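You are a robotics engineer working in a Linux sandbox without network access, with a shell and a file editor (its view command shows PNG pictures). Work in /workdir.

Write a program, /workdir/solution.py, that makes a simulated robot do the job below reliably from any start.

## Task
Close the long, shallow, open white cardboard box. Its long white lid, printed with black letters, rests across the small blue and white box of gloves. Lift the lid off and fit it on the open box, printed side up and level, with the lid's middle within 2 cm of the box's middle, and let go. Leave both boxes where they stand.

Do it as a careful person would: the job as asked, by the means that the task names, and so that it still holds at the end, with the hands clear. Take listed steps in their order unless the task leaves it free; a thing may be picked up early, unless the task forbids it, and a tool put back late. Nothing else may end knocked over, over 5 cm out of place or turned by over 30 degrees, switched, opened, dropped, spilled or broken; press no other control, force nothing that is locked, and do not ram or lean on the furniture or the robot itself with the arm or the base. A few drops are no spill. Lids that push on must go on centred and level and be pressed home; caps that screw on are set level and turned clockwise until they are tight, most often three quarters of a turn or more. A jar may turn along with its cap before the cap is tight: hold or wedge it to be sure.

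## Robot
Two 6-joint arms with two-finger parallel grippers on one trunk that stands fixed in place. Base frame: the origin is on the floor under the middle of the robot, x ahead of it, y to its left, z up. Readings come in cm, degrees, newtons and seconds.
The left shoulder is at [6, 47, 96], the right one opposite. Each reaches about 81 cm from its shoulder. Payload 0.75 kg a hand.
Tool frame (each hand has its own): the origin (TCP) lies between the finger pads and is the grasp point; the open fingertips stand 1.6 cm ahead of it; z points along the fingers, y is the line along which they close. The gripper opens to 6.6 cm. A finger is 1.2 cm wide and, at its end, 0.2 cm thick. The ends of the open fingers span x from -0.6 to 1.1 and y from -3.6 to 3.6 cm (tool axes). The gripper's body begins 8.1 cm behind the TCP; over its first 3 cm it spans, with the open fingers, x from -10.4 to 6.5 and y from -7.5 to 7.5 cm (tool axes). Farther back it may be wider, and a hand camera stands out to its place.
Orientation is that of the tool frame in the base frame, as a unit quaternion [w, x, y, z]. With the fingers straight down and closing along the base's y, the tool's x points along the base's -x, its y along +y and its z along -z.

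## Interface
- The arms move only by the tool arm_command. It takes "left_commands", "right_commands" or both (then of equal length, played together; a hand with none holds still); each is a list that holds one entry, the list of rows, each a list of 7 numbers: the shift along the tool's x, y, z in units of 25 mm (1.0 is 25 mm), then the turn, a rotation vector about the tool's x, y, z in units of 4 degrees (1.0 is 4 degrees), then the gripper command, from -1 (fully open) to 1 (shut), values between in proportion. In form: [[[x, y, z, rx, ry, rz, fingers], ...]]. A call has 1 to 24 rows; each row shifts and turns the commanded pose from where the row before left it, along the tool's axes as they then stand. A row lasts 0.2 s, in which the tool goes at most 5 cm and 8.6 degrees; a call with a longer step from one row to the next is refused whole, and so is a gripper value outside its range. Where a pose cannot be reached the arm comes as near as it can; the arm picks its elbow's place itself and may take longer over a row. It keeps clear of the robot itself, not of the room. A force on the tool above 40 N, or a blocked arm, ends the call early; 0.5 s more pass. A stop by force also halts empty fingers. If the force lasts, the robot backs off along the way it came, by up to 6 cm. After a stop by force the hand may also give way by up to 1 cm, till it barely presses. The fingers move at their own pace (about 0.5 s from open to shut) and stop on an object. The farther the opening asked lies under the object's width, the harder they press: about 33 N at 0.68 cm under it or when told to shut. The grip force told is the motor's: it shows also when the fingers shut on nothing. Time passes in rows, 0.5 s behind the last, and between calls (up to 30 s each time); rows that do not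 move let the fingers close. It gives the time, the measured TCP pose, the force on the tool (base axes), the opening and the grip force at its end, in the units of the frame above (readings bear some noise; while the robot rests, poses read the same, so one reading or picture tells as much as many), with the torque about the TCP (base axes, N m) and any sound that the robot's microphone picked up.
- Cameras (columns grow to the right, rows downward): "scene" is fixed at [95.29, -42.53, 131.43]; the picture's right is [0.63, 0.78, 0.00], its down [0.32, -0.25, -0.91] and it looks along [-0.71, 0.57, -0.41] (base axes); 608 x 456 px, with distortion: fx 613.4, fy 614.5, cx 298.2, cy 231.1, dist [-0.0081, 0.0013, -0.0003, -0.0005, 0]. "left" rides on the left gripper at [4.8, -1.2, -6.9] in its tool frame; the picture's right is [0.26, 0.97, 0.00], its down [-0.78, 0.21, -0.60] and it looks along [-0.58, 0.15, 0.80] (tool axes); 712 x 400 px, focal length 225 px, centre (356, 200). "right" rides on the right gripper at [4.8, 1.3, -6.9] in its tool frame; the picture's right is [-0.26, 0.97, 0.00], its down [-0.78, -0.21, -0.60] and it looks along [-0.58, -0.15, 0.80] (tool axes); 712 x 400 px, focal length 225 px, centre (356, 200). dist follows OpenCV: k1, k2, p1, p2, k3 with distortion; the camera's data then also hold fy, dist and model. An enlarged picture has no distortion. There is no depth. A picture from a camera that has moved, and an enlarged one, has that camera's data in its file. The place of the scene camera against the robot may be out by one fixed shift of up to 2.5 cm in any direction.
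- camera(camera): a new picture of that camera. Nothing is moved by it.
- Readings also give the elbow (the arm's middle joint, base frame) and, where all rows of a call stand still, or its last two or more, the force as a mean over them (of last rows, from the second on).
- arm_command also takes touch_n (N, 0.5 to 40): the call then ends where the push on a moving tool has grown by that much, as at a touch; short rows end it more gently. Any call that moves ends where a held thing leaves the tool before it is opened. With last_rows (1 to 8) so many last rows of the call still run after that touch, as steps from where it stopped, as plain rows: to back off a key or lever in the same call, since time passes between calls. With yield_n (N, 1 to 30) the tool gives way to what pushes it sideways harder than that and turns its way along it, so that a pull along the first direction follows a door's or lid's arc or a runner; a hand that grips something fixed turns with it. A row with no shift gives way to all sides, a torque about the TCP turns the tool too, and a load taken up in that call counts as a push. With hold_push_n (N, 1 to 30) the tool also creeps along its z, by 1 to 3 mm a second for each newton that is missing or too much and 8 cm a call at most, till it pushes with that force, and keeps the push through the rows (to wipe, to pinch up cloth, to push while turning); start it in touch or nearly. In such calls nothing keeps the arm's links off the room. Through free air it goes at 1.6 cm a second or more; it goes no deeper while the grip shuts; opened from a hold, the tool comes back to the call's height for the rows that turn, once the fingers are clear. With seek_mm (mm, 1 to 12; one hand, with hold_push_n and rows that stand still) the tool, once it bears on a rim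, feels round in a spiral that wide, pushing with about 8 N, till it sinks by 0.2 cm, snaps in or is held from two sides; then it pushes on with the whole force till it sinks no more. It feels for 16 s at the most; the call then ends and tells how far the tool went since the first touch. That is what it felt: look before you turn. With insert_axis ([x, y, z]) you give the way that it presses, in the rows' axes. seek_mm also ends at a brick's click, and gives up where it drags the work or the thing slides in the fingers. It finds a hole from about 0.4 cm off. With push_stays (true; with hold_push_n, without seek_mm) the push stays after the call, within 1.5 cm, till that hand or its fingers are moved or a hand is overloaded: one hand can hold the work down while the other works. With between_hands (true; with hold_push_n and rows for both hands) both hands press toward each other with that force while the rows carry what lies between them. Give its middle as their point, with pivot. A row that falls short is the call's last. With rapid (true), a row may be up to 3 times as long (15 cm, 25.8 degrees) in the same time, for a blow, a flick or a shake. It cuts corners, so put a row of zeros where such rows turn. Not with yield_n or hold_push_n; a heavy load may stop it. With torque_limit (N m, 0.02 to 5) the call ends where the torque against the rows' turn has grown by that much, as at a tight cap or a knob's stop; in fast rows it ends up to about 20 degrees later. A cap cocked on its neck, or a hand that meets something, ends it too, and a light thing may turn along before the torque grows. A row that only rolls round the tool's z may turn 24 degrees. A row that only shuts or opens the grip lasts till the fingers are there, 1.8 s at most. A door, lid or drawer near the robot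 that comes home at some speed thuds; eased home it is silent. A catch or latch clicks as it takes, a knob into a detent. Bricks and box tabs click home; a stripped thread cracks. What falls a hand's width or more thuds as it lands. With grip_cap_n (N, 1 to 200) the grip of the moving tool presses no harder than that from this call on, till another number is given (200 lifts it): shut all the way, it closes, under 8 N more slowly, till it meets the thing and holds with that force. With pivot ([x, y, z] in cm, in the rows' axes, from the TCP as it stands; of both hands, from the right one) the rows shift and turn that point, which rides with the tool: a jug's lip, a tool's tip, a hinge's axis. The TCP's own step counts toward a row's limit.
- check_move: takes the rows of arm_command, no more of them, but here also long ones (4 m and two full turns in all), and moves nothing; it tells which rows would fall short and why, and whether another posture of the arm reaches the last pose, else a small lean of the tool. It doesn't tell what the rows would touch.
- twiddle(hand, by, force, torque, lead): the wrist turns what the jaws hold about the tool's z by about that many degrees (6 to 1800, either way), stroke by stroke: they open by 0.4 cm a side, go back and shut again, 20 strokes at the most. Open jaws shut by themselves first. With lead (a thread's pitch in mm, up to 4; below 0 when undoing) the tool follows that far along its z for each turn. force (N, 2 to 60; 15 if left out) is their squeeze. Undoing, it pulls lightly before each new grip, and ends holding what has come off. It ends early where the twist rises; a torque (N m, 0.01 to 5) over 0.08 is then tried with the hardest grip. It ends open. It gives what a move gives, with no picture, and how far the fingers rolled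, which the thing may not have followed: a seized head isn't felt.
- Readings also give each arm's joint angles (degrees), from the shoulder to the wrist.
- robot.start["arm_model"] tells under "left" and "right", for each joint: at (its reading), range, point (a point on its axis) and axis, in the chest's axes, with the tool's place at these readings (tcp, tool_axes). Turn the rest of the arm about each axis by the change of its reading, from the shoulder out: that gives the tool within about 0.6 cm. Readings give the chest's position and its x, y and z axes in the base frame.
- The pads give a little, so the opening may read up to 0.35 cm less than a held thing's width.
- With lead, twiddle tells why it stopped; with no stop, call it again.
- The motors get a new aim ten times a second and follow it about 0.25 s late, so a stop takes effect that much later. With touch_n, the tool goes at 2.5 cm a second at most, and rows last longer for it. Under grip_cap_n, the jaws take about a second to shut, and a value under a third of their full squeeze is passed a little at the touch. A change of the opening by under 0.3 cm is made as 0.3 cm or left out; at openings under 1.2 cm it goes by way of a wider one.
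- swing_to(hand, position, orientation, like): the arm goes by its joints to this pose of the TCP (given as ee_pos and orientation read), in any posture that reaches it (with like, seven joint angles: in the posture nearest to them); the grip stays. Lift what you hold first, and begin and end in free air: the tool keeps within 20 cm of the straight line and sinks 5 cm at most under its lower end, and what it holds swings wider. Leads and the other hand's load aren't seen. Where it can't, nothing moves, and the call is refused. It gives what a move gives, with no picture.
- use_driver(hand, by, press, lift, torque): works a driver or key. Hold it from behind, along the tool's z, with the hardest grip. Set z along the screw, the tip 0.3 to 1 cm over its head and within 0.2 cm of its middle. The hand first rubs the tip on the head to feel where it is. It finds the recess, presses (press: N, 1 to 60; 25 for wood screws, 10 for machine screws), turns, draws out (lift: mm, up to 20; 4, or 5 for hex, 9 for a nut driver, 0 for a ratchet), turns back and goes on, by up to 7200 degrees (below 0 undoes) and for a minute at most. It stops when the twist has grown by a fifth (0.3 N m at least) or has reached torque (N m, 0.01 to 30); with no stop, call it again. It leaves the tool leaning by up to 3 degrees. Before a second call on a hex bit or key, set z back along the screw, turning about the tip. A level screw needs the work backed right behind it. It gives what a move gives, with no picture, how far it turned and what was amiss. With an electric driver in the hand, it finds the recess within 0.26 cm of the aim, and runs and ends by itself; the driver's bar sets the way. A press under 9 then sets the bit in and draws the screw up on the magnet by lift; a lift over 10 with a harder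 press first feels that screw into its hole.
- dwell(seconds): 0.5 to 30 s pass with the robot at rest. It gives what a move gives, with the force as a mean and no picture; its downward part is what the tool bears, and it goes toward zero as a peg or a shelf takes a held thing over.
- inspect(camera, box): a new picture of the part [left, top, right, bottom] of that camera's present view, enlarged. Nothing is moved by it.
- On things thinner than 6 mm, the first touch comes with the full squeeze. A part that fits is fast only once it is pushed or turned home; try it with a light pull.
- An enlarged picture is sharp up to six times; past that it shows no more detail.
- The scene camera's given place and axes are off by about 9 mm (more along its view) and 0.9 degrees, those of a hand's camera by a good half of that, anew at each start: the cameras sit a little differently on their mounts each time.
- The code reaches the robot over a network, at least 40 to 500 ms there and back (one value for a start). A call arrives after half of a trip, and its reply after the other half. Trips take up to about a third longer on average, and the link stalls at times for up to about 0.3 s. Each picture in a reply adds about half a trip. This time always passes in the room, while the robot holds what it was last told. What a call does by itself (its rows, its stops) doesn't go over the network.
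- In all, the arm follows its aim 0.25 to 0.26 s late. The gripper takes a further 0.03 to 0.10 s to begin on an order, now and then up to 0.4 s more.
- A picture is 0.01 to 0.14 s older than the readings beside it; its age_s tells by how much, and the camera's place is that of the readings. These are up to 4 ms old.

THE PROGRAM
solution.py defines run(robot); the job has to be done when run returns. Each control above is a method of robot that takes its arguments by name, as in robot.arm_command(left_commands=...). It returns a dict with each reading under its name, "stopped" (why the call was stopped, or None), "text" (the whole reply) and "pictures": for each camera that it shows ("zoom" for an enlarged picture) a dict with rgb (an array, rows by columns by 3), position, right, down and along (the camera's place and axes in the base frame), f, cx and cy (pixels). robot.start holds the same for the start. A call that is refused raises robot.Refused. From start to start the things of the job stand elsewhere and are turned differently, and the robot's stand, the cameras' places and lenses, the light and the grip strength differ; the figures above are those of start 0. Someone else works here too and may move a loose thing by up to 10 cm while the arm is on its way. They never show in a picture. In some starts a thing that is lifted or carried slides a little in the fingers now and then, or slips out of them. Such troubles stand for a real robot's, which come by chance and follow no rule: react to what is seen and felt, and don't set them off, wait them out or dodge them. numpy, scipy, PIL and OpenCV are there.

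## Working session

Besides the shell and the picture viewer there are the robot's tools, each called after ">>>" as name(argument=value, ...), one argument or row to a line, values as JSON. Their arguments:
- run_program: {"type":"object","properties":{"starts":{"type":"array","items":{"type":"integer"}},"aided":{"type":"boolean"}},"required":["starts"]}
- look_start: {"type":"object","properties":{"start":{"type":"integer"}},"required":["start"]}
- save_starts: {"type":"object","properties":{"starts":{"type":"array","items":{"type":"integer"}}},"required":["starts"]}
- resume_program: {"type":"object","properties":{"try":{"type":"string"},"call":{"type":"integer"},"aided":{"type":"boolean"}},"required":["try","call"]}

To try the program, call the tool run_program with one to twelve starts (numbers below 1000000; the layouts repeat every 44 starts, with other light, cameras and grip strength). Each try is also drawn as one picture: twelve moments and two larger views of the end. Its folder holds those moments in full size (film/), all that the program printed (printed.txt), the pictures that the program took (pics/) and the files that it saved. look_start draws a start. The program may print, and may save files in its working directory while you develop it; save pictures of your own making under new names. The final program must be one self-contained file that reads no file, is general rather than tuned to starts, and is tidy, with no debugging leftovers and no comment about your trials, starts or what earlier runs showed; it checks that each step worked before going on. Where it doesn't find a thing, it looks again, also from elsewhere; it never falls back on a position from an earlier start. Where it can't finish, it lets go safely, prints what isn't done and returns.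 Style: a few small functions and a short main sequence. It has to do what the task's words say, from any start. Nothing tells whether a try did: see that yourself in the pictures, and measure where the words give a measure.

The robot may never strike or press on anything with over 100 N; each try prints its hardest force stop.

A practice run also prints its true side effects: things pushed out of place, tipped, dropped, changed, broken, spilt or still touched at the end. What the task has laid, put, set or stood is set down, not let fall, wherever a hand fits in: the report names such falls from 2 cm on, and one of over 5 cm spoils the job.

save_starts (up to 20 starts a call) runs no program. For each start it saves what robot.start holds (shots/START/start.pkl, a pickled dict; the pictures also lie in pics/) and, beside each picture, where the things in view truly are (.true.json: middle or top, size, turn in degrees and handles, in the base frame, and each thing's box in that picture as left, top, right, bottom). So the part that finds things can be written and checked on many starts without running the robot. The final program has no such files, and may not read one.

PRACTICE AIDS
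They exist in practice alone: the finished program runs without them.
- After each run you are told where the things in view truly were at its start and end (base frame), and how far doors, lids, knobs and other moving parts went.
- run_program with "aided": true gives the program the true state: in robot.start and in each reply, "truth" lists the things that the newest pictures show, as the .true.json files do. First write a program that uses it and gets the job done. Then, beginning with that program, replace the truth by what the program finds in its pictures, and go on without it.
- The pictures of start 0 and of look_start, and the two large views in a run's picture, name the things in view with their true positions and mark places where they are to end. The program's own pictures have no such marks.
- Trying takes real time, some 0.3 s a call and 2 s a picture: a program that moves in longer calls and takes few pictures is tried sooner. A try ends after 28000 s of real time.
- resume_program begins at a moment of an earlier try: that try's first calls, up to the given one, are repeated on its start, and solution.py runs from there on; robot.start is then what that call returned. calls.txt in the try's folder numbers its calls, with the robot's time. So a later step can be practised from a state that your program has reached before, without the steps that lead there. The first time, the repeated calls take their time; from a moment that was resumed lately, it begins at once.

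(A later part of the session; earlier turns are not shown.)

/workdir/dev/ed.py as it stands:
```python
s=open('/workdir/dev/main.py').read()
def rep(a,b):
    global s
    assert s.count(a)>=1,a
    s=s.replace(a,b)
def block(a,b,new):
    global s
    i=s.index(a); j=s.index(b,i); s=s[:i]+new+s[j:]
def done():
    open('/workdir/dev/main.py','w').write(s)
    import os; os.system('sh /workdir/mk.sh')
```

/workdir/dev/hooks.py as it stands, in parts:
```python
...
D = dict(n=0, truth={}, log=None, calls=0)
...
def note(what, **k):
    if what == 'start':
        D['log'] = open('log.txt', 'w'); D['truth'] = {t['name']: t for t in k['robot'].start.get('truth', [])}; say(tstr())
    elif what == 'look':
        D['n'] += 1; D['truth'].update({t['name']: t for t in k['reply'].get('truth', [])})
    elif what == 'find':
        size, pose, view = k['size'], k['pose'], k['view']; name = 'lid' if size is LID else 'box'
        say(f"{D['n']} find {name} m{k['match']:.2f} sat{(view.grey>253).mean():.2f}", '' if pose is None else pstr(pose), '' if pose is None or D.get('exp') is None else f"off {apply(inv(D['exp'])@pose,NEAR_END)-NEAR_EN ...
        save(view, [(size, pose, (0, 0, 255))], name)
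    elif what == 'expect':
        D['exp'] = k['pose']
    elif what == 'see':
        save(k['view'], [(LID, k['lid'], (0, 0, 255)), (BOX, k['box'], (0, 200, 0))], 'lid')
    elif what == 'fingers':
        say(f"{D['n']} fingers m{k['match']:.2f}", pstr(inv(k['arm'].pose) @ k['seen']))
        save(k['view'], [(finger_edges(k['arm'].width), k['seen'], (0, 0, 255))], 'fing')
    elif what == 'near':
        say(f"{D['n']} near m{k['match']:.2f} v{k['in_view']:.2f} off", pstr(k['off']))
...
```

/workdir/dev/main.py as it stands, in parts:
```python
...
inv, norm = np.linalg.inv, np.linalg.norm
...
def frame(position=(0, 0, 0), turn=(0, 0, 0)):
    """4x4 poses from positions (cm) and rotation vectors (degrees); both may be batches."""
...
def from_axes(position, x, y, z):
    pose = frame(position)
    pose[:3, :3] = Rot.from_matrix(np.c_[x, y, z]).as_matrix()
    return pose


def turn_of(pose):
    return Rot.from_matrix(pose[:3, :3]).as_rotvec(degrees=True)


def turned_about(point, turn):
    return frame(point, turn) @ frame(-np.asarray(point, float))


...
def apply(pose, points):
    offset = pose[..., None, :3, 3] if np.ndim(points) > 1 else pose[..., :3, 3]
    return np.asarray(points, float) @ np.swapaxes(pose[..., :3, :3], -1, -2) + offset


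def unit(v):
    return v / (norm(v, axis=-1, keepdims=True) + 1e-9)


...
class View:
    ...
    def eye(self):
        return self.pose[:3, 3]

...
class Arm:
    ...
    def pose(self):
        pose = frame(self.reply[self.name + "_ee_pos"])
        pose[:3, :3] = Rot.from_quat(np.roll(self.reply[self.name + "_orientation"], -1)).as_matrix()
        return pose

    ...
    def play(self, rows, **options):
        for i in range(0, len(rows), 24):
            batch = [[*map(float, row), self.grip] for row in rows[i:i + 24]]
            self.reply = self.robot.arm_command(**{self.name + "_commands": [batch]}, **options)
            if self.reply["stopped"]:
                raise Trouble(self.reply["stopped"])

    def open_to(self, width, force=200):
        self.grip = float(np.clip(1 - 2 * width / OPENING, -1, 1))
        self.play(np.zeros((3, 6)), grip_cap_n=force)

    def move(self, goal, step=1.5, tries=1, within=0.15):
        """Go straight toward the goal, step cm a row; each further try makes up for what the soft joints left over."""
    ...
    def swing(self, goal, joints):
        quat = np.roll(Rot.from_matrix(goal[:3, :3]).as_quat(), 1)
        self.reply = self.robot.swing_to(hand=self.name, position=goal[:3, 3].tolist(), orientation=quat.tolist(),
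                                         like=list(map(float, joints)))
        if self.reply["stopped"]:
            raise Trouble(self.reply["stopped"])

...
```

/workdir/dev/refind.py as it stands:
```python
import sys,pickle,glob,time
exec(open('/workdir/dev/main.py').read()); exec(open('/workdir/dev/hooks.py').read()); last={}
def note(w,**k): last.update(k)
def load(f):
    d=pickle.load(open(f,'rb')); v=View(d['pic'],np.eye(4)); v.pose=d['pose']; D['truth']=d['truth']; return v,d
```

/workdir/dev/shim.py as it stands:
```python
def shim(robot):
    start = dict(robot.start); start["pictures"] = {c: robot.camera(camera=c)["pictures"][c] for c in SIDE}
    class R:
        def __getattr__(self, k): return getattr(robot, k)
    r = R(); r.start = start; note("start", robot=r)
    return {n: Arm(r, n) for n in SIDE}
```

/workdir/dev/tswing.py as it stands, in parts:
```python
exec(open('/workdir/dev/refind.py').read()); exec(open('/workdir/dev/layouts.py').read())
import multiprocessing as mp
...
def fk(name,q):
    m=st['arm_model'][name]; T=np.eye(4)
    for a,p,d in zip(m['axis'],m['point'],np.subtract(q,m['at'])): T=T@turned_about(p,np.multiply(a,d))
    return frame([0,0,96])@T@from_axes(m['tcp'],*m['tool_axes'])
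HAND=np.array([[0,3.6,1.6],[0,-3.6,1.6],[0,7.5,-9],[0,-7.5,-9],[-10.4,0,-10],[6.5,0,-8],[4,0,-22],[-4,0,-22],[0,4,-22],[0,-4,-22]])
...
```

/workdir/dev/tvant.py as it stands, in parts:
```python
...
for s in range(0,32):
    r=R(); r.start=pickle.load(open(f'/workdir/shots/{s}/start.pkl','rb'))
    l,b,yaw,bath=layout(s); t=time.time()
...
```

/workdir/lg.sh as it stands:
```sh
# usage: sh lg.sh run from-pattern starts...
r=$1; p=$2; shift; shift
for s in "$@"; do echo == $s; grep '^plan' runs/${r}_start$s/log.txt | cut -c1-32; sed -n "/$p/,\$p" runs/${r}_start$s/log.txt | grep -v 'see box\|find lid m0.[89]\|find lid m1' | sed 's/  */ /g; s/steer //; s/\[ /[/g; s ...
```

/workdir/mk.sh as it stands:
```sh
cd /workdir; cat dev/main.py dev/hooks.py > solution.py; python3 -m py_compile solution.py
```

>>> run_program(
  starts=[0,3,5,8,9,10],
  aided=true,
)

```text
start 0: the program ran to its end; ended at 116 s after 98 calls; force stops 1, the hardest at 40 N; side effects: none; picture: runs/022_start0/film.png
truly, at the start (base frame, cm): chart paper box lid middle [54.0, -5.1, 98.2], turned 0.0 degrees; chart paper box middle [44.8, 19.5, 91.6], turned -170.0 degrees; box of nitrile gloves middle [54.0, -5.1, 93.3], turned -90.0 degrees; steel bath lid middle [56.5, 56.0, 120.7], turned -90.0 degrees
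truly, at the end (base frame, cm): chart paper box lid middle [44.8, 19.9, 93.3], turned 10.0 degrees; chart paper box middle [43.6, 19.8, 91.6], turned -170.0 degrees; steel bath lid middle [56.5, 56.0, 120.7], turned -90.0 degrees; box of nitrile gloves middle [54.0, -5.1, 93.3], turned -90.0 degrees; centrifuge lid middle [72.9, -48.0, 107.6], turned to -0.0 degrees (shut 0.0, open 100.0); centrifuge speed knob middle [58.0, -51.0, 93.2], turned to 0.0 degrees (shut 0.0, open 270.0)
truly, parts that move: centrifuge lid turns from 0 (shut) to 100 (open) degrees: -0 at the start, -0 to -0 on the way, -0 at the end; centrifuge speed knob turns from 0 (shut) to 270 (open) degrees: 0 at the start, 0 to 0 on the way, 0 at the end
Trouble: stopped in row 4 (left hand): the force on the tool passed its limit at 40 N (the readings are from after the stop); the commanded pose is now the measured one
Trouble: the box is nowhere to be seen
Not done: the lid is not seated on the box.

start 3: the program ran to its end; ended at 124 s after 104 calls; force stops 0; side effects: shelf cover was pushed out of place; picture: runs/022_start3/film.png
truly, at the start (base frame, cm): chart paper box lid middle [44.3, -13.0, 98.2], turned 0.0 degrees; chart paper box middle [52.2, 20.0, 91.6], turned 28.0 degrees; box of nitrile gloves middle [44.3, -13.0, 93.3], turned -90.0 degrees; centrifuge lid middle [67.9, -48.0, 107.6], turned to -0.0 degrees (shut 0.0, open 100.0); centrifuge middle [68.2, -48.0, 98.0], turned -90.0 degrees
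truly, at the end (base frame, cm): chart paper box lid middle [47.2, 16.9, 93.4], turned 30.0 degrees; chart paper box middle [47.0, 16.7, 91.6], turned 29.0 degrees; box of nitrile gloves middle [44.3, -13.0, 93.3], turned -90.0 degrees; warming bath return hose middle [62.3, 43.0, 128.3]; centrifuge lid middle [67.9, -48.0, 107.6], turned to -0.0 degrees (shut 0.0, open 100.0); steel bath lid middle [51.5, 56.0, 120.7], turned -90.0 degrees; centrifuge speed knob middle [53.0, -51.0, 93.2], turned to 0.0 degrees (shut 0.0, open 270.0); centrifuge middle [68.2, -48.0, 98.0], turned -90.0 degrees; centrifuge power button middle [53.7, -56.4, 92.6], slid to -0.0 (shut 0.0, open 0.2)
truly, parts that move: centrifuge lid turns from 0 (shut) to 100 (open) degrees: -0 at the start, -0 to -0 on the way, -0 at the end; centrifuge speed knob turns from 0 (shut) to 270 (open) degrees: 0 at the start, 0 to 0 on the way, 0 at the end; centrifuge power button slides from 0 (shut) to 2 (open) mm: -0 at the start, -0 to -0 on the way, -0 at the end
Trouble: the lid is not where it was
Trouble: the box is nowhere to be seen
Not done: the lid is not seated on the box.

start 5: the program ran to its end; ended at 136 s after 104 calls; force stops 0; side effects: none; picture: runs/022_start5/film.png
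truly, at the start (base frame, cm): chart paper box lid middle [41.0, -18.0, 98.2], turned 0.0 degrees; chart paper box middle [40.1, 21.8, 91.6], turned 179.0 degrees; centrifuge lid middle [62.9, -53.0, 107.6], turned to -0.0 degrees (shut 0.0, open 100.0); centrifuge middle [63.2, -53.0, 98.0], turned -90.0 degrees; steel bath lid middle [46.5, 51.0, 120.7], turned -90.0 degrees; box of nitrile gloves middle [41.0, -18.0, 93.3], turned -90.0 degrees
truly, at the end (base frame, cm): chart paper box lid middle [39.9, 21.8, 91.9], turned 2.0 degrees; chart paper box middle [39.8, 21.7, 91.6], turned -178.0 degrees; box of nitrile gloves middle [41.0, -18.0, 93.3], turned -90.0 degrees
truly, parts that move: centrifuge lid turns from 0 (shut) to 100 (open) degrees: -0 at the start, -0 to -0 on the way, -0 at the end; centrifuge speed knob turns from 0 (shut) to 270 (open) degrees: 0 at the start, 0 to 0 on the way, 0 at the end

start 8: the program ran to its end; ended at 105 s after 91 calls; force stops 0; side effects: none; picture: runs/022_start8/film.png
truly, at the start (base frame, cm): chart paper box lid middle [49.0, -9.8, 98.2], turned 0.0 degrees; chart paper box middle [44.2, 17.5, 91.6], turned 8.0 degrees; centrifuge power button middle [53.7, -56.4, 92.6], slid to -0.0 (shut 0.0, open 0.2); centrifuge speed knob middle [53.0, -51.0, 93.2], turned to 0.0 degrees (shut 0.0, open 270.0); box of nitrile gloves middle [49.0, -9.8, 93.3], turned -90.0 degrees; centrifuge lid middle [67.9, -48.0, 107.6], turned to -0.0 degrees (shut 0.0, open 100.0); centrifuge middle [68.2, -48.0, 98.0], turned -90.0 degrees
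truly, at the end (base frame, cm): chart paper box lid middle [44.0, 17.8, 91.9], turned 8.0 degrees; chart paper box middle [43.9, 17.7, 91.6], turned 8.0 degrees; box of nitrile gloves middle [49.0, -9.8, 93.3], turned -90.0 degrees
truly, parts that move: centrifuge power button slides from 0 (shut) to 2 (open) mm: -0 at the start, -0 to -0 on the way, -0 at the end; centrifuge speed knob turns from 0 (shut) to 270 (open) degrees: 0 at the start, 0 to 0 on the way, 0 at the end; centrifuge lid turns from 0 (shut) to 100 (open) degrees: -0 at the start, -0 to -0 on the way, -0 at the end

start 9: the program ran to its end; ended at 166 s after 111 calls; force stops 0; side effects: none; picture: runs/022_start9/film.png
truly, at the start (base frame, cm): chart paper box lid middle [50.6, -13.0, 98.2], turned 0.0 degrees; chart paper box middle [54.6, 21.8, 91.6], turned -31.0 degrees; centrifuge power button middle [58.7, -56.4, 92.6], slid to -0.0 (shut 0.0, open 0.2); centrifuge speed knob middle [58.0, -51.0, 93.2], turned to 0.0 degrees (shut 0.0, open 270.0); box of nitrile gloves middle [50.6, -13.0, 93.3], turned -90.0 degrees; centrifuge lid middle [72.9, -48.0, 107.6], turned to -0.0 degrees (shut 0.0, open 100.0)
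truly, at the end (base frame, cm): chart paper box lid middle [56.2, 23.0, 91.9], turned -22.0 degrees; chart paper box middle [56.2, 23.0, 91.6], turned -22.0 degrees; box of nitrile gloves middle [50.6, -13.0, 93.3], turned -90.0 degrees; steel bath lid middle [56.5, 56.0, 120.7], turned -90.0 degrees
truly, parts that move: centrifuge power button slides from 0 (shut) to 2 (open) mm: -0 at the start, -0 to -0 on the way, -0 at the end; centrifuge speed knob turns from 0 (shut) to 270 (open) degrees: 0 at the start, 0 to 0 on the way, 0 at the end; centrifuge lid turns from 0 (shut) to 100 (open) degrees: -0 at the start, -0 to -0 on the way, -0 at the end

start 10: the program ran to its end; ended at 137 s after 110 calls; force stops 0; side effects: none; picture: runs/022_start10/film.png
truly, at the start (base frame, cm): chart paper box lid middle [49.0, -16.3, 98.2], turned 0.0 degrees; chart paper box middle [50.3, 14.6, 91.6], turned -26.0 degrees; centrifuge power button middle [53.7, -56.4, 92.6], slid to -0.0 (shut 0.0, open 0.2); centrifuge speed knob middle [53.1, -51.0, 93.2], turned to 0.0 degrees (shut 0.0, open 270.0); box of nitrile gloves middle [49.0, -16.3, 93.3], turned -90.0 degrees
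truly, at the end (base frame, cm): chart paper box lid middle [50.6, 15.0, 91.9], turned -24.0 degrees; chart paper box middle [50.5, 15.1, 91.6], turned -24.0 degrees; box of nitrile gloves middle [49.0, -16.3, 93.3], turned -90.0 degrees; steel bath lid middle [51.5, 56.0, 120.7], turned -90.0 degrees; warming bath return hose middle [62.3, 43.0, 128.3]
truly, parts that move: centrifuge power button slides from 0 (shut) to 2 (open) mm: -0 at the start, -0 to -0 on the way, -0 at the end; centrifuge speed knob turns from 0 (shut) to 270 (open) degrees: 0 at the start, 0 to 0 on the way, 0 at the end; centrifuge lid turns from 0 (shut) to 100 (open) degrees: -0 at the start, -0 to -0 on the way, -0 at the end
```

```bash
cd /workdir; sh lg.sh 022 lifted 0 3 9 | cut -c1-175
```

```text
== 0
plan left ((0, -15, -1), 0) [53.
lifted 38.2 [37.62 -2.73 100.45] s5 w 3.23 33.1 L[53.9 -5.7 102.6] y-3 t5 z[99.4 105.7] B[44.8 19.5] y-170.0
 far [-2.36 -9.44 7.88] near [-2.15 -5.71 6.92] -6.0 -1.5 -6.1 gap 6.25 w 3.12 bite 2.7 L[43.8 11.9 102.2] y4 t6 z[99.4 105.0] B[44.8 19.5] y-170.0
 far [-0.99 -3.61 7.44] near [-0.98 -3.54 6.51] -0.1 -1.5 -2.1 gap 1.22 w 3.12 bite 2.8 L[44.4 15.9 101.8] y10 t3 z[99.5 104.2] B[44.8 19.5] y-170.0
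 far [1.12 -0.26 4.62] near [1.17 -2.16 4.97] 3.0 0.6 9.4 gap 1.43 w 3.12 bite 2.7 L[46.2 18.3 99.6] y13 t9 z[96.8 102.5] B[44.8 19.5] y-170.0
 far [0.99 -0.84 4.82] near [1.04 -2.27 6.01] 2.3 1.9 7.4 gap 0.45 w 3.12 bite 2.7 L[46.2 18.0 100.3] y13 t8 z[97.2 103.3] B[44.8 19.5] y-170.0
 far [0.97 -1.03 2.66] near [1.2 -2.43 6.49] 2.3 6.1 7.5 gap 0.28 w 3.12 bite 2.6 L[46.4 17.8 99.4] y12 t10 z[95.0 103.8] B[44.8 19.5] y-170.0
 far [0.87 -1.29 2.01] near [1.13 -2.42 6.22] 1.8 6.8 4.8 gap 1.46 w 3.12 bite 2.6 L[46.3 17.8 99.0] y12 t8 z[94.7 103.3] B[44.8 19.5] y-170.0
 far [0.65 -1.29 1.14] near [0.88 -2.3 5.] 1.6 6.2 6.8 gap 0.39 w 3.12 bite 2.7 L[46.1 17.7 97.9] y12 t9 z[93.5 102.2] B[44.8 19.5] y-170.0
 far [0.43 -0.81 0.27] near [0.66 -1.82 4.14] 1.6 6.2 6.8 gap 0.38 w 3.12 bite 2.7 L[45.8 18.2 97.0] y12 t9 z[92.7 101.4] B[44.8 19.5] y-170.0
 far [-0.11 0.72 -1.25] near [0.1 -0.46 2.44] 1.9 5.9 7.0 gap 0.20 w 3.1 bite 2.6 L[45.0 19.5 95.4] y12 t9 z[91.1 99.7] B[44.7 19.8] y-169.0
 far [-0.52 0.72 -2.63] near [-0.19 -0.31 2.09] 1.7 7.6 1.1 gap 0.60 w 3.1 bite 2.6 L[44.6 19.7 94.6] y12 t8 z[90.4 98.7] B[44.3 19.7] y-168.0
opened 60.7 [27.75 18.46 97.58] s12 w 6.59 0.0 L[44.4 19.7 94.3] y11 t8 z[90.2 98.4] B[44.1 19.7] y-168.0
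tilted 64.2 [28.94 18.43 96.76] s43 w 6.59 0.1 L[44.7 20.0 94.2] y11 t8 z[90.1 98.2] B[44.0 19.9] y-169.0
out 65.5 [26.23 17.92 96.8] s47 w 6.59 0.1 L[44.6 20.0 93.4] y11 t5 z[90.2 96.6] B[44.0 19.9] y-169.0
end [0.01 0.54 1.79] ypr 0.4 5.0 -0.0 L[44.6 20.0 93.4] y11 t5 z[90.2 96.6] B[44.0 19.9] y-169.0
26 find lid m0.39 sat0.00 [43.98 22.31 93.01] ypr 9.6 6.5 2.3 off [-0.03 0.57 0.18]
before 74.2 [27.22 18.75 94.24] s47 w 6.59 0.2 L[45.3 20.1 93.3] y11 t5 z[90.1 96.5] B[44.1 19.9] y-169.0
touch 75.6 [27.4 18.7 94.08] s45 w 6.61 0.1 L[45.4 20.1 93.3] y11 t5 z[90.1 96.5] B[44.2 19.9] y-169.0
closed 81.5 [27.62 18.8 94.06] s45 w 6.59 9.7 L[45.6 20.1 93.3] y11 t5 z[90.1 96.4] B[44.3 19.9] y-169.0
trouble text=stopped in row 4 (left hand): the force on the tool passed its limit at 40 N (the readings are from after the stop); the commanded pose is now the measured one
27 find box m0.54 sat0.15 [44.96 18.52 95.93] ypr 10.0 5.6 1.3 
28 find box m0.52 sat0.16 [44.92 18.58 95.83] ypr 9.8 5.3 1.5 
29 find box m0.60 sat0.01 [44.79 18.83 95.52] ypr 10.3 6.1 1.9 
30 find box m0.51 sat0.11 [44.95 18.53 95.87] ypr 9.9 5.4 1.3 
31 find box m0.00 sat0.07 
32 find box m0.00 sat0.04 
33 find box m0.56 sat0.00 [40.7 19.73 94.15] ypr 4.2 2.3 0.2 
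34 find box m0.00 sat0.00 
35 find box m0.61 sat0.00 [40.65 19.82 94.49] ypr 4.1 3.2 -0.6 
36 find box m0.49 sat0.00 [40.65 20.23 94.89] ypr 4.2 2.0 -8.9 
37 find box m0.00 sat0.07 
38 find box m0.49 sat0.00 [58.41 -0.18 87.37] ypr 83.9 10.5 -3.7 
39 find box m0.00 sat0.07 
trouble text=the box is nowhere to be seen
== 3
plan right ((0, 0, -1), 0) [ 44.
lifted 48.2 [27.5 -13.09 100.73] s2 w 3.08 32.7 L[44.3 -13.2 101.6] y0 t1 z[99.5 103.6] B[52.2 20.0] y28.0
 far [-2.96 -0.48 8.57] near [-2.86 -3.14 8.07] 4.3 -0.8 -3.6 gap 4.39 w 3.06 bite 3.1 L[50.3 17.0 103.1] y33 t4 z[100.6 105.6] B[52.2 20.0] y28.0
 far [-1.01 -2.74 6.1] near [-1. -3.28 5.28] 0.9 -1.3 -0.2 gap 0.88 w 3.06 bite 3.2 L[52.6 16.8 100.5] y29 t2 z[98.3 102.7] B[52.2 20.0] y28.0
 far [0.85 -2.03 4.87] near [0.87 -2.71 6.02] 1.1 1.8 7.1 gap 0.80 w 3.06 bite 3.2 L[54.2 18.1 100.2] y29 t7 z[97.3 103.1] B[52.2 20.0] y28.0
 far [1.07 -1.33 1.06] near [1.35 -2.55 5.37] 2.0 6.9 6.4 gap 1.80 w 3.06 bite 3.2 L[54.4 18.7 98.0] y30 t9 z[93.6 102.3] B[52.2 20.0] y28.0
 far [1.08 -1.38 1.04] near [1.37 -2.57 5.43] 1.9 7.1 6.2 gap 1.85 w 3.06 bite 3.2 L[54.4 18.7 98.0] y30 t9 z[93.6 102.4] B[52.2 20.0] y28.0
 far [1.17 -1.23 1.87] near [1.42 -2.5 5.92] 2.1 6.5 6.5 gap 0.99 w 3.06 bite 3.2 L[54.4 18.8 98.7] y30 t9 z[94.4 102.9] B[52.2 20.0] y28.0
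 far [0.93 -1.01 3.29] near [1.08 -2.12 6.41] 1.8 5.0 8.1 gap 2.13 w 3.06 bite 3.2 L[54.0 18.9 99.6] y30 t9 z[95.6 103.6] B[52.2 20.0] y28.0
 far [0.76 -0.86 2.69] near [0.93 -2.18 5.91] 2.1 5.2 7.9 gap 1.50 w 3.06 bite 3.2 L[53.8 18.8 99.1] y30 t9 z[95.1 103.1] B[52.2 20.0] y28.0
 far [0.7 -1.01 2.31] near [0.89 -2.24 5.79] 2.0 5.6 7.3 gap 1.07 w 3.06 bite 3.2 L[53.9 18.7 98.8] y30 t9 z[94.8 102.9] B[52.2 20.0] y28.0
 far [0.4 -0.66 -0.11] near [0.66 -1.87 3.95] 1.9 6.5 6.6 gap 0.57 w 3.06 bite 3.2 L[53.5 19.0 96.7] y30 t9 z[92.4 101.0] B[52.2 20.0] y28.0
 far [-0.28 0.98 -1.42] near [-0.04 -0.43 2.53] 2.3 6.3 7.1 gap 0.25 w 3.06 bite 3.2 L[52.1 20.0 95.3] y31 t9 z[91.1 99.5] B[51.8 20.2] y30.0
 far [-0.48 0.8 -1.43] near [-0.23 -0.28 2.68] 1.7 6.6 0.1 gap 0.80 w 3.06 bite 3.3 L[51.9 20.0 95.4] y30 t6 z[91.7 99.0] B[51.7 20.0] y30.0
opened 77.3 [37.44 11.47 96.94] s10 w 6.55 0.2 L[51.9 20.1 93.7] y30 t6 z[90.2 97.3] B[51.7 20.0] y30.0
tilted 81.5 [38.6 12.06 96.23] s41 w 6.55 0.0 L[52.2 20.1 93.7] y31 t6 z[90.1 97.2] B[51.5 19.7] y30.0
out 83.0 [36.91 10.7 96.06] s44 w 6.44 0.1 L[50.6 18.6 93.7] y31 t6 z[90.1 97.2] B[49.8 18.2] y30.0
end [-1.86 -0.4 2.11] ypr 2.4 6.2 0.2 L[50.6 18.6 93.7] y31 t6 z[90.1 97.2] B[49.8 18.2] y30.0
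29 find lid m0.66 sat0.00 [51.06 17.09 92.65] ypr 28.0 8.9 5.0 off [-1.37 -0.52 -0.98]
30 find lid m0.67 sat0.03 [51.12 17.1 92.61] ypr 28.0 8.9 5.6 off [-1.31 -0.54 -1.02]
31 find lid m0.71 sat0.00 [48.4 16.1 94.5] ypr 24.9 12.0 3.6 off [-4.31 0.89 1.49]
trouble text=the lid is not where it was
32 find box m0.52 sat0.01 [46.42 16.8 96.78] ypr 27.8 2.3 4.4 
33 find box m0.50 sat0.00 [46.42 16.84 96.72] ypr 27.9 2.2 4.4 
34 find box m0.49 sat0.00 [44.16 -6.77 91.87] ypr -91.5 0.2 -6.2 
35 find box m0.50 sat0.00 [43.66 -7.37 90.12] ypr 88.4 -3.0 -9.1 
36 find box m0.54 sat0.00 [45.13 17.36 93.22] ypr 27.0 -0.2 4.1 
37 find box m0.53 sat0.00 [45.14 17.32 93.3] ypr 27.0 0.0 4.2 
38 find box m0.47 sat0.00 [45.19 17.39 93.11] ypr 27.2 -0.5 4.4 
39 find box m0.54 sat0.01 [45.13 17.3 93.34] ypr 27.2 0.3 4.1 
40 find box m0.57 sat0.00 [47.52 17.77 96.05] ypr 29.0 2.7 -2.3 
41 find box m0.58 sat0.00 [47.5 17.8 96.05] ypr 29.0 2.7 -2.2 
42 find box m0.00 sat0.00 
43 find box m0.00 sat0.00 
44 find box m0.59 sat0.00 [46.39 -2.85 84.98] ypr 88.0 11.0 -1.0 
45 find box m0.00 sat0.00 
trouble text=the box is nowhere to be seen
== 9
plan right ((0, 45, 1), -35) [ 5
plan left ((-3, 45, 1), 0) [51.8
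lifted 89.2 [33.92 -3.62 102.64] s-2 w 3.15 32.6 L[50.8 -9.4 102.1] y-35 t3 z[99.5 104.7] B[54.6 21.8] y-31.0
 far [-2.31 0.93 4.27] near [-2.24 -1.11 4.68] 3.3 0.7 -1.5 gap 5.35 w 3.15 bite 3.0 L[52.7 22.9 99.4] y-28 t2 z[97.3 101.5] B[54.6 21.8] y-31.0
 far [-1.24 -2.86 7.3] near [-1.22 -3.12 6.06] 0.4 -2.0 -0.8 gap 1.19 w 3.15 bite 3.1 L[52.0 19.9 101.6] y-31 t2 z[99.2 104.0] B[54.6 21.8] y-31.0
 far [0.87 -1.77 4.51] near [0.92 -2.58 6.11] 1.3 2.6 6.2 gap 0.62 w 3.15 bite 2.9 L[54.2 19.2 100.2] y-30 t7 z[97.0 103.4] B[54.6 21.8] y-31.0
 far [1.15 -1.58 2.12] near [1.4 -2.65 6.16] 1.7 6.5 7.5 gap 0.81 w 3.15 bite 2.9 L[54.6 19.0 99.0] y-30 t10 z[94.5 103.5] B[54.6 21.8] y-31.0
 far [1.08 -1.25 1.95] near [1.35 -2.52 6.13] 2.0 6.7 7.4 gap 0.89 w 3.15 bite 2.9 L[54.7 19.2 98.9] y-29 t10 z[94.4 103.5] B[54.6 21.8] y-31.0
 far [1.1 -1.26 2.23] near [1.35 -2.49 6.24] 2.0 6.4 7.1 gap 0.58 w 3.15 bite 2.9 L[54.7 19.2 99.2] y-29 t10 z[94.7 103.6] B[54.6 21.8] y-31.0
 far [0.88 -0.96 2.96] near [1.04 -2.31 5.98] 2.2 4.8 6.0 gap 1.80 w 3.15 bite 2.9 L[54.6 19.6 99.4] y-29 t8 z[95.5 103.2] B[54.6 21.8] y-31.0
 far [0.73 -0.79 2.27] near [0.89 -2.17 5.45] 2.2 5.1 6.3 gap 1.09 w 3.15 bite 2.9 L[54.6 19.8 98.8] y-29 t8 z[94.8 102.8] B[54.6 21.8] y-31.0
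 far [0.76 -0.81 1.31] near [0.98 -2.11 5.05] 2.1 6.0 7.4 gap 0.13 w 3.15 bite 2.9 L[54.6 19.8 98.1] y-29 t9 z[93.7 102.4] B[54.6 21.8] y-31.0
 far [0.44 -0.35 0.38] near [0.67 -1.66 4.18] 2.1 6.1 7.3 gap 0.10 w 3.15 bite 2.9 L[54.6 20.3 97.2] y-29 t9 z[92.8 101.6] B[54.6 21.8] y-31.0
 far [-0.31 0.89 -0.91] near [-0.1 -0.44 2.68] 2.2 5.8 7.0 gap 0.32 w 3.15 bite 3.0 L[54.6 21.8 95.8] y-29 t9 z[91.6 100.0] B[54.6 22.2] y-30.0
 far [-0.61 0.75 -3.04] near [-0.3 -0.37 1.5] 1.8 7.3 0.1 gap 0.99 w 3.12 bite 3.0 L[54.5 22.0 94.1] y-29 t7 z[90.2 98.1] B[54.3 22.2] y-29.0
opened 123.5 [38.13 25.22 99.69] s6 w 6.6 0.0 L[54.5 22.0 94.5] y-29 t9 z[90.1 98.8] B[54.1 22.3] y-29.0
tilted 127.5 [39.46 25.71 98.95] s37 w 6.6 0.0 L[54.8 21.5 94.6] y-28 t9 z[90.1 99.1] B[54.0 22.0] y-28.0
out 129.1 [37.23 27.11 99.5] s41 w 6.6 0.1 L[54.9 21.6 93.3] y-28 t5 z[90.1 96.6] B[54.0 22.0] y-28.0
end [0.44 -0.01 1.72] ypr 3.2 5.0 0.2 L[54.9 21.6 93.3] y-28 t5 z[90.1 96.6] B[54.0 22.0] y-28.0
before 139.9 [38.92 25.8 96.35] s39 w 6.6 0.1 L[55.6 21.2 93.4] y-28 t5 z[90.1 96.6] B[54.8 21.7] y-28.0
touch 141.2 [39.15 25.61 95.77] s38 w 6.6 0.1 L[55.9 21.1 93.3] y-28 t5 z[90.1 96.6] B[55.1 21.6] y-28.0
closed 147.9 [39.32 25.62 95.9] s37 w 6.01 7.4 L[56.0 21.2 93.3] y-27 t5 z[90.1 96.5] B[55.3 21.7] y-27.0
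rock 149.7 [39.09 25.62 95.64] s34 w 6.03 8.5 L[55.9 21.4 93.3] y-27 t5 z[90.1 96.5] B[55.4 21.8] y-27.0
rock 151.7 [38.75 25.68 95.59] s31 w 6.06 8.9 L[55.7 21.9 94.0] y-26 t3 z[91.5 96.5] B[55.5 22.1] y-26.0
rock 153.7 [38.57 25.69 95.54] s27 w 6.06 9.2 L[55.9 22.9 95.2] y-23 t1 z[93.2 97.3] B[55.8 23.0] y-23.0
open 155.7 [38.6 25.73 95.57] s27 w 6.58 0.4 L[56.2 23.0 92.4] y-22 t2 z[90.2 94.6] B[56.2 23.0] y-22.0
away 157.4 [34.79 25.94 95.3] s27 w 6.58 0.1 L[56.2 23.0 91.9] y-22 t0 z[90.2 93.5] B[56.2 23.0] y-22.0
34 find lid m0.00 sat0.00 
end [0.75 1.94 0.27] ypr 8.8 -0.1 0.2 L[56.2 23.0 91.9] y-22 t0 z[90.2 93.5] B[56.2 23.0] y-22.0
```

View /workdir/runs/022_start3/film.png

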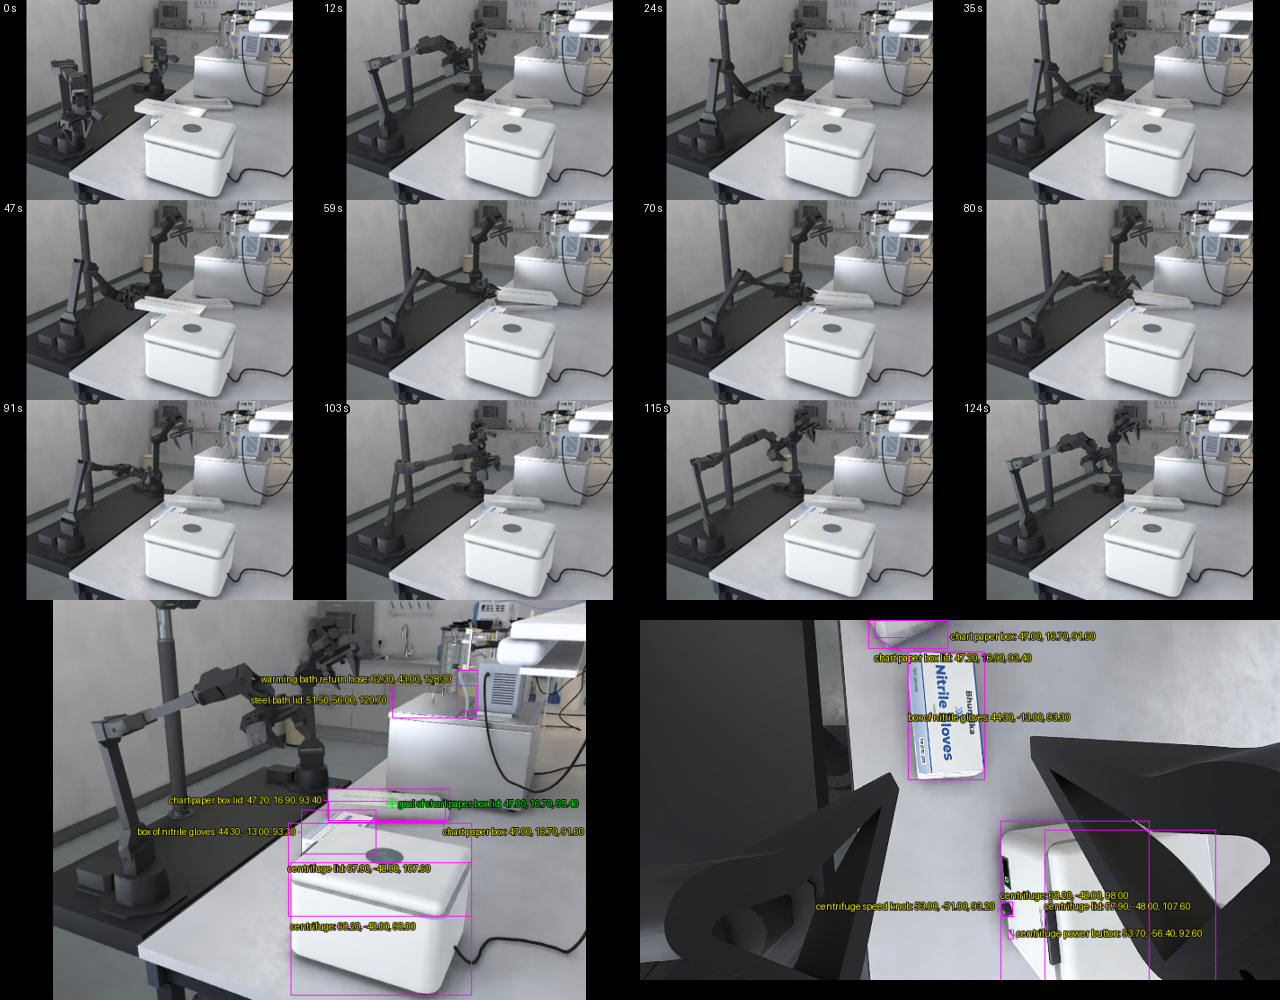

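```bash
cd /workdir; for s in 0 3 9; do grep -n "^opened" runs/022_start$s/log.txt | cut -c1-30; done; awk '$2>52 && $2<61' runs/022_start0/calls.txt | tr '\n' ';'; echo; awk '$2>68 && $2<78' runs/022_start3/calls.txt | tr '\n' ';'; echo;  awk '$2>115 && $2<124' runs/022_start9/calls.txt | tr '\n' ';'
cat > dev/probe.py <<'EOF'
def rel():
    L,B=D['truth']['chart paper box lid'],D['truth']['chart paper box']
    yaw=np.radians((B['yaw']+90)%180-90); u=np.array([np.cos(yaw),np.sin(yaw)]); t=np.radians(L['tilt'])
    snug=17.5+0.3-17.9*np.cos(t)+1.65*np.sin(t)
    return (np.subtract(L['centre'][:2],B['centre'][:2])@u-snug, L['foot_top_z'][1]-3.27-93.2, np.r_[u,0], np.array(B['centre'][:2])@u)
def st(arm,tag):
    D['truth'].update({t['name']: t for t in arm.reply.get('truth', [])}); g,h,u,bx=rel()
    print(f"{tag} s{np.degrees(np.arcsin(-arm.pose[2,2])):.0f} gap{g:.1f} h{h:.1f} b{bx:.1f}",end=' | ')
def run(robot):
    arms=shim(robot); arm=[a for a in arms.values() if 2.5<a.width<4.2][0]
    side=np.sign(arm.pose[2,1]); st(arm,'0')
    back,axis=-rel()[2],unit(np.cross([0,0,1],arm.pose[:3,2]))
    arm.open_to(4.5); arm.open_to(6.6)
    for _ in range(3):
        st(arm,'o'); lack=2.3-rel()[1]
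        if abs(lack)<0.3: break
        arm.move(frame([0,0,lack])@arm.pose)
    start,tip=arm.pose,apply(arm.pose,[0,-side*3.3,0])
    for k in range(1,11):
        arm.move(frame(0.3*k*back)@turned_about(tip,min(4*k,36)*axis)@start,tries=2); st(arm,str(k))
    arm.move(frame(5*back)@turned_about(tip,36*axis)@start); st(arm,'out')
EOF
cat dev/main.py dev/hooks.py dev/shim.py dev/probe.py > solution.py
```

```text
40:opened 60.7 [27.75 18.46 97
46:opened 77.3 [37.44 11.47 96
53:opened 123.5 [38.13 25.22 9
49 52.1 s arm_command;50 52.1 s inspect;51 54.1 s arm_command;52 54.1 s inspect;53 56.0 s arm_command;54 56.0 s inspect;55 57.9 s arm_command;56 58.6 s arm_command;57 59.4 s arm_command;58 60.7 s arm_command;
62 69.8 s arm_command;63 69.9 s inspect;64 71.9 s arm_command;65 72.2 s inspect;66 74.1 s arm_command;67 75.0 s arm_command;68 75.9 s arm_command;69 77.3 s arm_command;
82 117.2 s arm_command;83 117.5 s inspect;84 119.8 s arm_command;85 120.9 s arm_command;86 121.9 s arm_command;87 123.5 s arm_command;
```

>>> resume_program(
  try="022_start0",
  call=54,
  aided=true,
)

```text
start 0: the program ran to its end; ended at 75 s after 22 calls; force stops 0; side effects: none; picture: runs/023_start0/film.png
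truly, at the start (base frame, cm): chart paper box lid middle [54.0, -5.1, 98.2], turned 0.0 degrees; chart paper box middle [44.8, 19.5, 91.6], turned -170.0 degrees; box of nitrile gloves middle [54.0, -5.1, 93.3], turned -90.0 degrees; steel bath lid middle [56.5, 56.0, 120.7], turned -90.0 degrees
truly, at the end (base frame, cm): chart paper box lid middle [44.3, 19.8, 93.4], turned 10.0 degrees; chart paper box middle [43.8, 19.7, 91.6], turned -170.0 degrees; box of nitrile gloves middle [54.0, -5.1, 93.3], turned -90.0 degrees
truly, parts that move: centrifuge lid turns from 0 (shut) to 100 (open) degrees: -0 at the start, -0 to -0 on the way, -0 at the end; centrifuge speed knob turns from 0 (shut) to 270 (open) degrees: 0 at the start, 0 to 0 on the way, 0 at the end
0 s12 gap-0.0 h2.2 b47.4 | o s11 gap0.1 h0.5 b47.4 | o s12 gap0.1 h1.6 b47.1 | o s12 gap0.1 h2.3 b47.0 | 1 s16 gap0.0 h2.3 b46.5 | 2 s20 gap0.1 h2.2 b46.6 | 3 s24 gap0.0 h2.3 b46.6 | 4 s28 gap0.1 h2.1 b46.6 | 5 s32 gap0.1 h1.9 b46.6 | 6 s36 gap0.2 h1.6 b46.6 | 7 s40 gap0.2 h1.3 b46.6 | 8 s44 gap0.4 h0.1 b46.6 | 9 s48 gap0.4 h0.1 b46.6 | 10 s48 gap0.4 h0.1 b46.6 | out s48 gap0.4 h0.1 b46.6 |
```

>>> resume_program(
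  try="022_start3",
  call=65,
  aided=true,
)

```text
start 3: the program ran to its end; ended at 100 s after 28 calls; force stops 0; side effects: none; picture: runs/024_start3/film.png
truly, at the start (base frame, cm): chart paper box lid middle [44.3, -13.0, 98.2], turned 0.0 degrees; chart paper box middle [52.2, 20.0, 91.6], turned 28.0 degrees; box of nitrile gloves middle [44.3, -13.0, 93.3], turned -90.0 degrees; centrifuge lid middle [67.9, -48.0, 107.6], turned to -0.0 degrees (shut 0.0, open 100.0); centrifuge middle [68.2, -48.0, 98.0], turned -90.0 degrees
truly, at the end (base frame, cm): chart paper box lid middle [51.4, 19.4, 93.4], turned 31.0 degrees; chart paper box middle [50.9, 19.1, 91.6], turned 31.0 degrees; box of nitrile gloves middle [44.3, -13.0, 93.3], turned -90.0 degrees; warming bath return hose middle [62.3, 43.0, 128.3]; steel bath lid middle [51.5, 56.0, 120.7], turned -90.0 degrees
truly, parts that move: centrifuge lid turns from 0 (shut) to 100 (open) degrees: -0 at the start, -0 to -0 on the way, -0 at the end
0 s9 gap0.0 h2.5 b54.8 | o s9 gap0.1 h0.8 b54.7 | o s9 gap0.1 h0.8 b54.6 | o s10 gap0.1 h0.9 b54.6 | 1 s14 gap0.0 h2.7 b54.6 | 2 s19 gap0.1 h2.1 b54.4 | 3 s22 gap-0.0 h2.4 b54.2 | 4 s27 gap0.1 h1.9 b53.9 | 5 s30 gap-0.0 h2.6 b53.6 | 6 s34 gap0.1 h2.7 b53.5 | 7 s39 gap0.2 h1.7 b53.5 | 8 s43 gap0.3 h1.4 b53.5 | 9 s47 gap0.5 h0.1 b53.5 | 10 s47 gap0.5 h0.1 b53.5 | out s47 gap0.5 h0.1 b53.5 |
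```

>>> resume_program(
  try="022_start9",
  call=83,
  aided=true,
)

```text
start 9: the program ran to its end; ended at 140 s after 21 calls; force stops 0; side effects: none; picture: runs/025_start9/film.png
truly, at the start (base frame, cm): chart paper box lid middle [50.6, -13.0, 98.2], turned 0.0 degrees; chart paper box middle [54.6, 21.8, 91.6], turned -31.0 degrees; centrifuge power button middle [58.7, -56.4, 92.6], slid to -0.0 (shut 0.0, open 0.2); centrifuge speed knob middle [58.0, -51.0, 93.2], turned to 0.0 degrees (shut 0.0, open 270.0); box of nitrile gloves middle [50.6, -13.0, 93.3], turned -90.0 degrees; centrifuge lid middle [72.9, -48.0, 107.6], turned to -0.0 degrees (shut 0.0, open 100.0)
truly, at the end (base frame, cm): chart paper box lid middle [54.2, 22.1, 93.4], turned -29.0 degrees; chart paper box middle [53.8, 22.5, 91.6], turned -29.0 degrees; box of nitrile gloves middle [50.6, -13.0, 93.3], turned -90.0 degrees; steel bath lid middle [56.5, 56.0, 120.7], turned -90.0 degrees
truly, parts that move: centrifuge power button slides from 0 (shut) to 2 (open) mm: -0 at the start, -0 to -0 on the way, -0 at the end; centrifuge speed knob turns from 0 (shut) to 270 (open) degrees: 0 at the start, 0 to 0 on the way, 0 at the end; centrifuge lid turns from 0 (shut) to 100 (open) degrees: -0 at the start, -0 to -0 on the way, -0 at the end
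0 s6 gap0.0 h1.6 b36.7 | o s5 gap0.0 h1.4 b36.8 | o s6 gap-0.1 h1.3 b36.8 | o s6 gap0.0 h1.4 b36.5 | 1 s11 gap0.1 h2.3 b36.1 | 2 s15 gap-0.0 h2.3 b36.1 | 3 s18 gap0.1 h2.2 b36.1 | 4 s23 gap0.1 h1.9 b36.1 | 5 s27 gap0.1 h1.8 b36.1 | 6 s31 gap0.3 h1.4 b36.1 | 7 s35 gap0.4 h0.1 b36.1 | 8 s38 gap0.4 h0.1 b36.1 | 9 s43 gap0.4 h0.1 b36.1 | 10 s42 gap0.4 h0.1 b36.1 | out s42 gap0.4 h0.1 b36.1 |
```

```bash
cd /workdir; cat > /tmp/e.py <<'EOF'
exec(open('/workdir/dev/ed.py').read())
rep('''            self.reply = self.robot.arm_command(**{self.name + "_commands": [batch]}, **options)
''','''            self.reply = self.robot.arm_command(**{self.name + "_commands": [batch]}, **options)
            note("call", arm=self, rows=batch)  # DEV
''')
rep('''                                         like=list(map(float, joints)))
''','''                                         like=list(map(float, joints)))
        note("call", arm=self, rows=goal)  # DEV
''')
h=open('/workdir/dev/hooks.py').read()
h=h.replace('''    elif what == 'expect':''','''    elif what == 'call':
        a = k['arm']; D.setdefault('rec', []).append(dict(name=a.name, rows=k['rows'], pose=a.pose, q=a.reply[a.name + '_joint angles'], t=a.reply['time_s'], stopped=a.reply['stopped'], f=a.reply[a.name + '_contact_force']))
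        pickle.dump(D['rec'], open('rec.pkl', 'wb'))
    elif what == 'expect':''')
open('/workdir/dev/hooks.py','w').write(h)
done()
EOF
python3 /tmp/e.py
```

```text
(no output)
```

>>> run_program(
  starts=[11,12,14],
  aided=true,
)

```text
start 11: the program ran to its end; ended at 148 s after 109 calls; force stops 0; side effects: none; picture: runs/026_start11/film.png
truly, at the start (base frame, cm): chart paper box lid middle [62.3, -13.0, 98.2], turned 0.0 degrees; chart paper box middle [49.6, 11.2, 91.6], turned 1.0 degrees; box of nitrile gloves middle [62.3, -13.0, 93.3], turned -90.0 degrees
truly, at the end (base frame, cm): chart paper box lid middle [49.4, 11.5, 91.9], turned 5.0 degrees; chart paper box middle [49.3, 11.5, 91.6], turned 5.0 degrees; warming bath return hose middle [62.3, 43.0, 128.3]
truly, parts that move: centrifuge lid turns from 0 (shut) to 100 (open) degrees: -0 at the start, -0 to -0 on the way, -0 at the end; centrifuge speed knob turns from 0 (shut) to 270 (open) degrees: 0 at the start, 0 to 0 on the way, 0 at the end; centrifuge power button slides from 0 (shut) to 2 (open) mm: -0 at the start, -0 to -0 on the way, -0 at the end

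start 12: the program ran to its end; ended at 164 s after 103 calls; force stops 0; side effects: none; picture: runs/026_start12/film.png
truly, at the start (base frame, cm): chart paper box lid middle [51.4, -8.0, 98.2], turned 0.0 degrees; chart paper box middle [38.6, 23.7, 91.6], turned -6.0 degrees; centrifuge speed knob middle [48.1, -46.0, 93.2], turned to 0.0 degrees (shut 0.0, open 270.0); centrifuge lid middle [62.9, -43.0, 107.6], turned to -0.0 degrees (shut 0.0, open 100.0); centrifuge middle [63.2, -43.0, 98.0], turned -90.0 degrees
truly, at the end (base frame, cm): chart paper box lid middle [38.7, 24.5, 91.9], turned -4.0 degrees; chart paper box middle [38.6, 24.4, 91.6], turned -4.0 degrees; box of nitrile gloves middle [51.4, -8.0, 93.3], turned -90.0 degrees
truly, parts that move: centrifuge speed knob turns from 0 (shut) to 270 (open) degrees: 0 at the start, 0 to 0 on the way, 0 at the end; centrifuge lid turns from 0 (shut) to 100 (open) degrees: -0 at the start, -0 to -0 on the way, -0 at the end

start 14: the program ran to its end; ended at 164 s after 110 calls; force stops 0; side effects: none; picture: runs/026_start14/film.png
truly, at the start (base frame, cm): chart paper box lid middle [39.1, -8.0, 98.2], turned 0.0 degrees; chart paper box middle [41.3, 24.8, 91.6], turned -10.0 degrees; centrifuge power button middle [53.7, -51.4, 92.6], slid to -0.0 (shut 0.0, open 0.2); centrifuge speed knob middle [53.0, -46.0, 93.2], turned to 0.0 degrees (shut 0.0, open 270.0); centrifuge lid middle [67.9, -43.0, 107.6], turned to -0.0 degrees (shut 0.0, open 100.0); centrifuge middle [68.2, -43.0, 98.0], turned -90.0 degrees; box of nitrile gloves middle [39.1, -8.0, 93.3], turned -90.0 degrees
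truly, at the end (base frame, cm): chart paper box lid middle [41.1, 25.2, 91.9], turned -8.0 degrees; chart paper box middle [41.0, 25.3, 91.6], turned -8.0 degrees; box of nitrile gloves middle [39.1, -8.0, 93.3], turned -90.0 degrees
truly, parts that move: centrifuge power button slides from 0 (shut) to 2 (open) mm: -0 at the start, -0 to -0 on the way, -0 at the end; centrifuge speed knob turns from 0 (shut) to 270 (open) degrees: 0 at the start, 0 to 0 on the way, 0 at the end; centrifuge lid turns from 0 (shut) to 100 (open) degrees: -0 at the start, -0 to -0 on the way, -0 at the end
```

```bash
cd /workdir; cat > dev/lag.py <<'EOF'
exec(open('/workdir/dev/refind.py').read())
import matplotlib; matplotlib.use('Agg'); import matplotlib.pyplot as plt
J=[0,1,3,4,5,6]
def fkj(m,q):
    T=np.eye(4); ax=[];pt=[]
    for a,p,d in zip(m['axis'],m['point'],np.subtract(q,m['at'])):
        ax.append(T[:3,:3]@a); pt.append(apply(T,p)); T=T@turned_about(p,np.multiply(a,d))
    T=T@from_axes(m['tcp'],*m['tool_axes']); ax,pt=np.array(ax),np.array(pt)
    return T,np.c_[np.radians(np.cross(ax,T[:3,3]-pt)),ax].T[:,J]
fig,A=plt.subplots(3,6,figsize=(16,8))
for row,s in enumerate((11,12,14)):
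    st=pickle.load(open(f'/workdir/shots/{s}/start.pkl','rb')); rec=pickle.load(open(f'/workdir/runs/026_start{s}/rec.pkl','rb'))
    cmd={};lastq={};out=[]
    for r in rec:
        n=r['name']
        if getattr(r['rows'],'shape',0)==(4,4): cmd[n]=r['rows']
        elif n in cmd:
            for w in r['rows']: cmd[n]=cmd[n]@frame(np.array(w[:3])*2.5,np.array(w[3:6])*4)
            T,Jm=fkj(st['arm_model'][n],r['q'])
            e=np.linalg.solve(Jm,np.r_[(cmd[n]-r['pose'])[:3,3],turn_of(cmd[n]@inv(r['pose']))])
            out.append((np.array(r['q'])[J]-lastq[n],e,r['t'],n=='left'))
        lastq[n]=np.array(r['q'])[J]
    dq,e,t,l=map(np.array,zip(*out))
    for j in range(6): A[row,j].scatter(np.clip(dq[:,j],-4,4),e[:,j],c=t,s=12); A[row,j].grid(); A[row,j].set_ylim(-4,4)
plt.tight_layout(); plt.savefig('/tmp/lag.png',dpi=75)
EOF
python3 dev/lag.py
```

```text
Traceback (most recent call last):
  File "/workdir/dev/lag.py", line 2, in <module>
    import matplotlib; matplotlib.use('Agg'); import matplotlib.pyplot as plt
    ^^^^^^^^^^^^^^^^^
ModuleNotFoundError: No module named 'matplotlib'
```

```bash
cd /workdir; python3 - <<'EOF'
s=open('dev/lag.py').read()
s=s.replace("import matplotlib; matplotlib.use('Agg'); import matplotlib.pyplot as plt\n","").replace("fig,A=plt.subplots(3,6,figsize=(16,8))","im=np.full((3*220,6*220,3),255,np.uint8)")
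s=s[:s.index("    for j in range(6): A")]+'''    for j in range(6):
        o=np.array([j*220+110,row*220+110])
        for k in range(-4,5): cv2.line(im,tuple(o+[-100,k*25]),tuple(o+[100,k*25]),(220,220,220) if k else (0,0,0),1)
        cv2.line(im,tuple(o+[0,-100]),tuple(o+[0,100]),(0,0,0),1)
        for a,b,c in zip(np.clip(dq[:,j],-4,4),e[:,j],t/t.max()): cv2.circle(im,(int(o[0]+a*25),int(o[1]-b*25)),2,(int(255*(1-c)),0,int(255*c)),-1)
cv2.imwrite('/tmp/lag.png',im)
'''
open('dev/lag.py','w').write(s.replace('tuple(o+[','pt(o+[').replace("J=[0,1,3,4,5,6]","J=[0,1,3,4,5,6]; pt=lambda v:tuple(map(int,v))"))
EOF
python3 dev/lag.py
```

```text
(no output)
```

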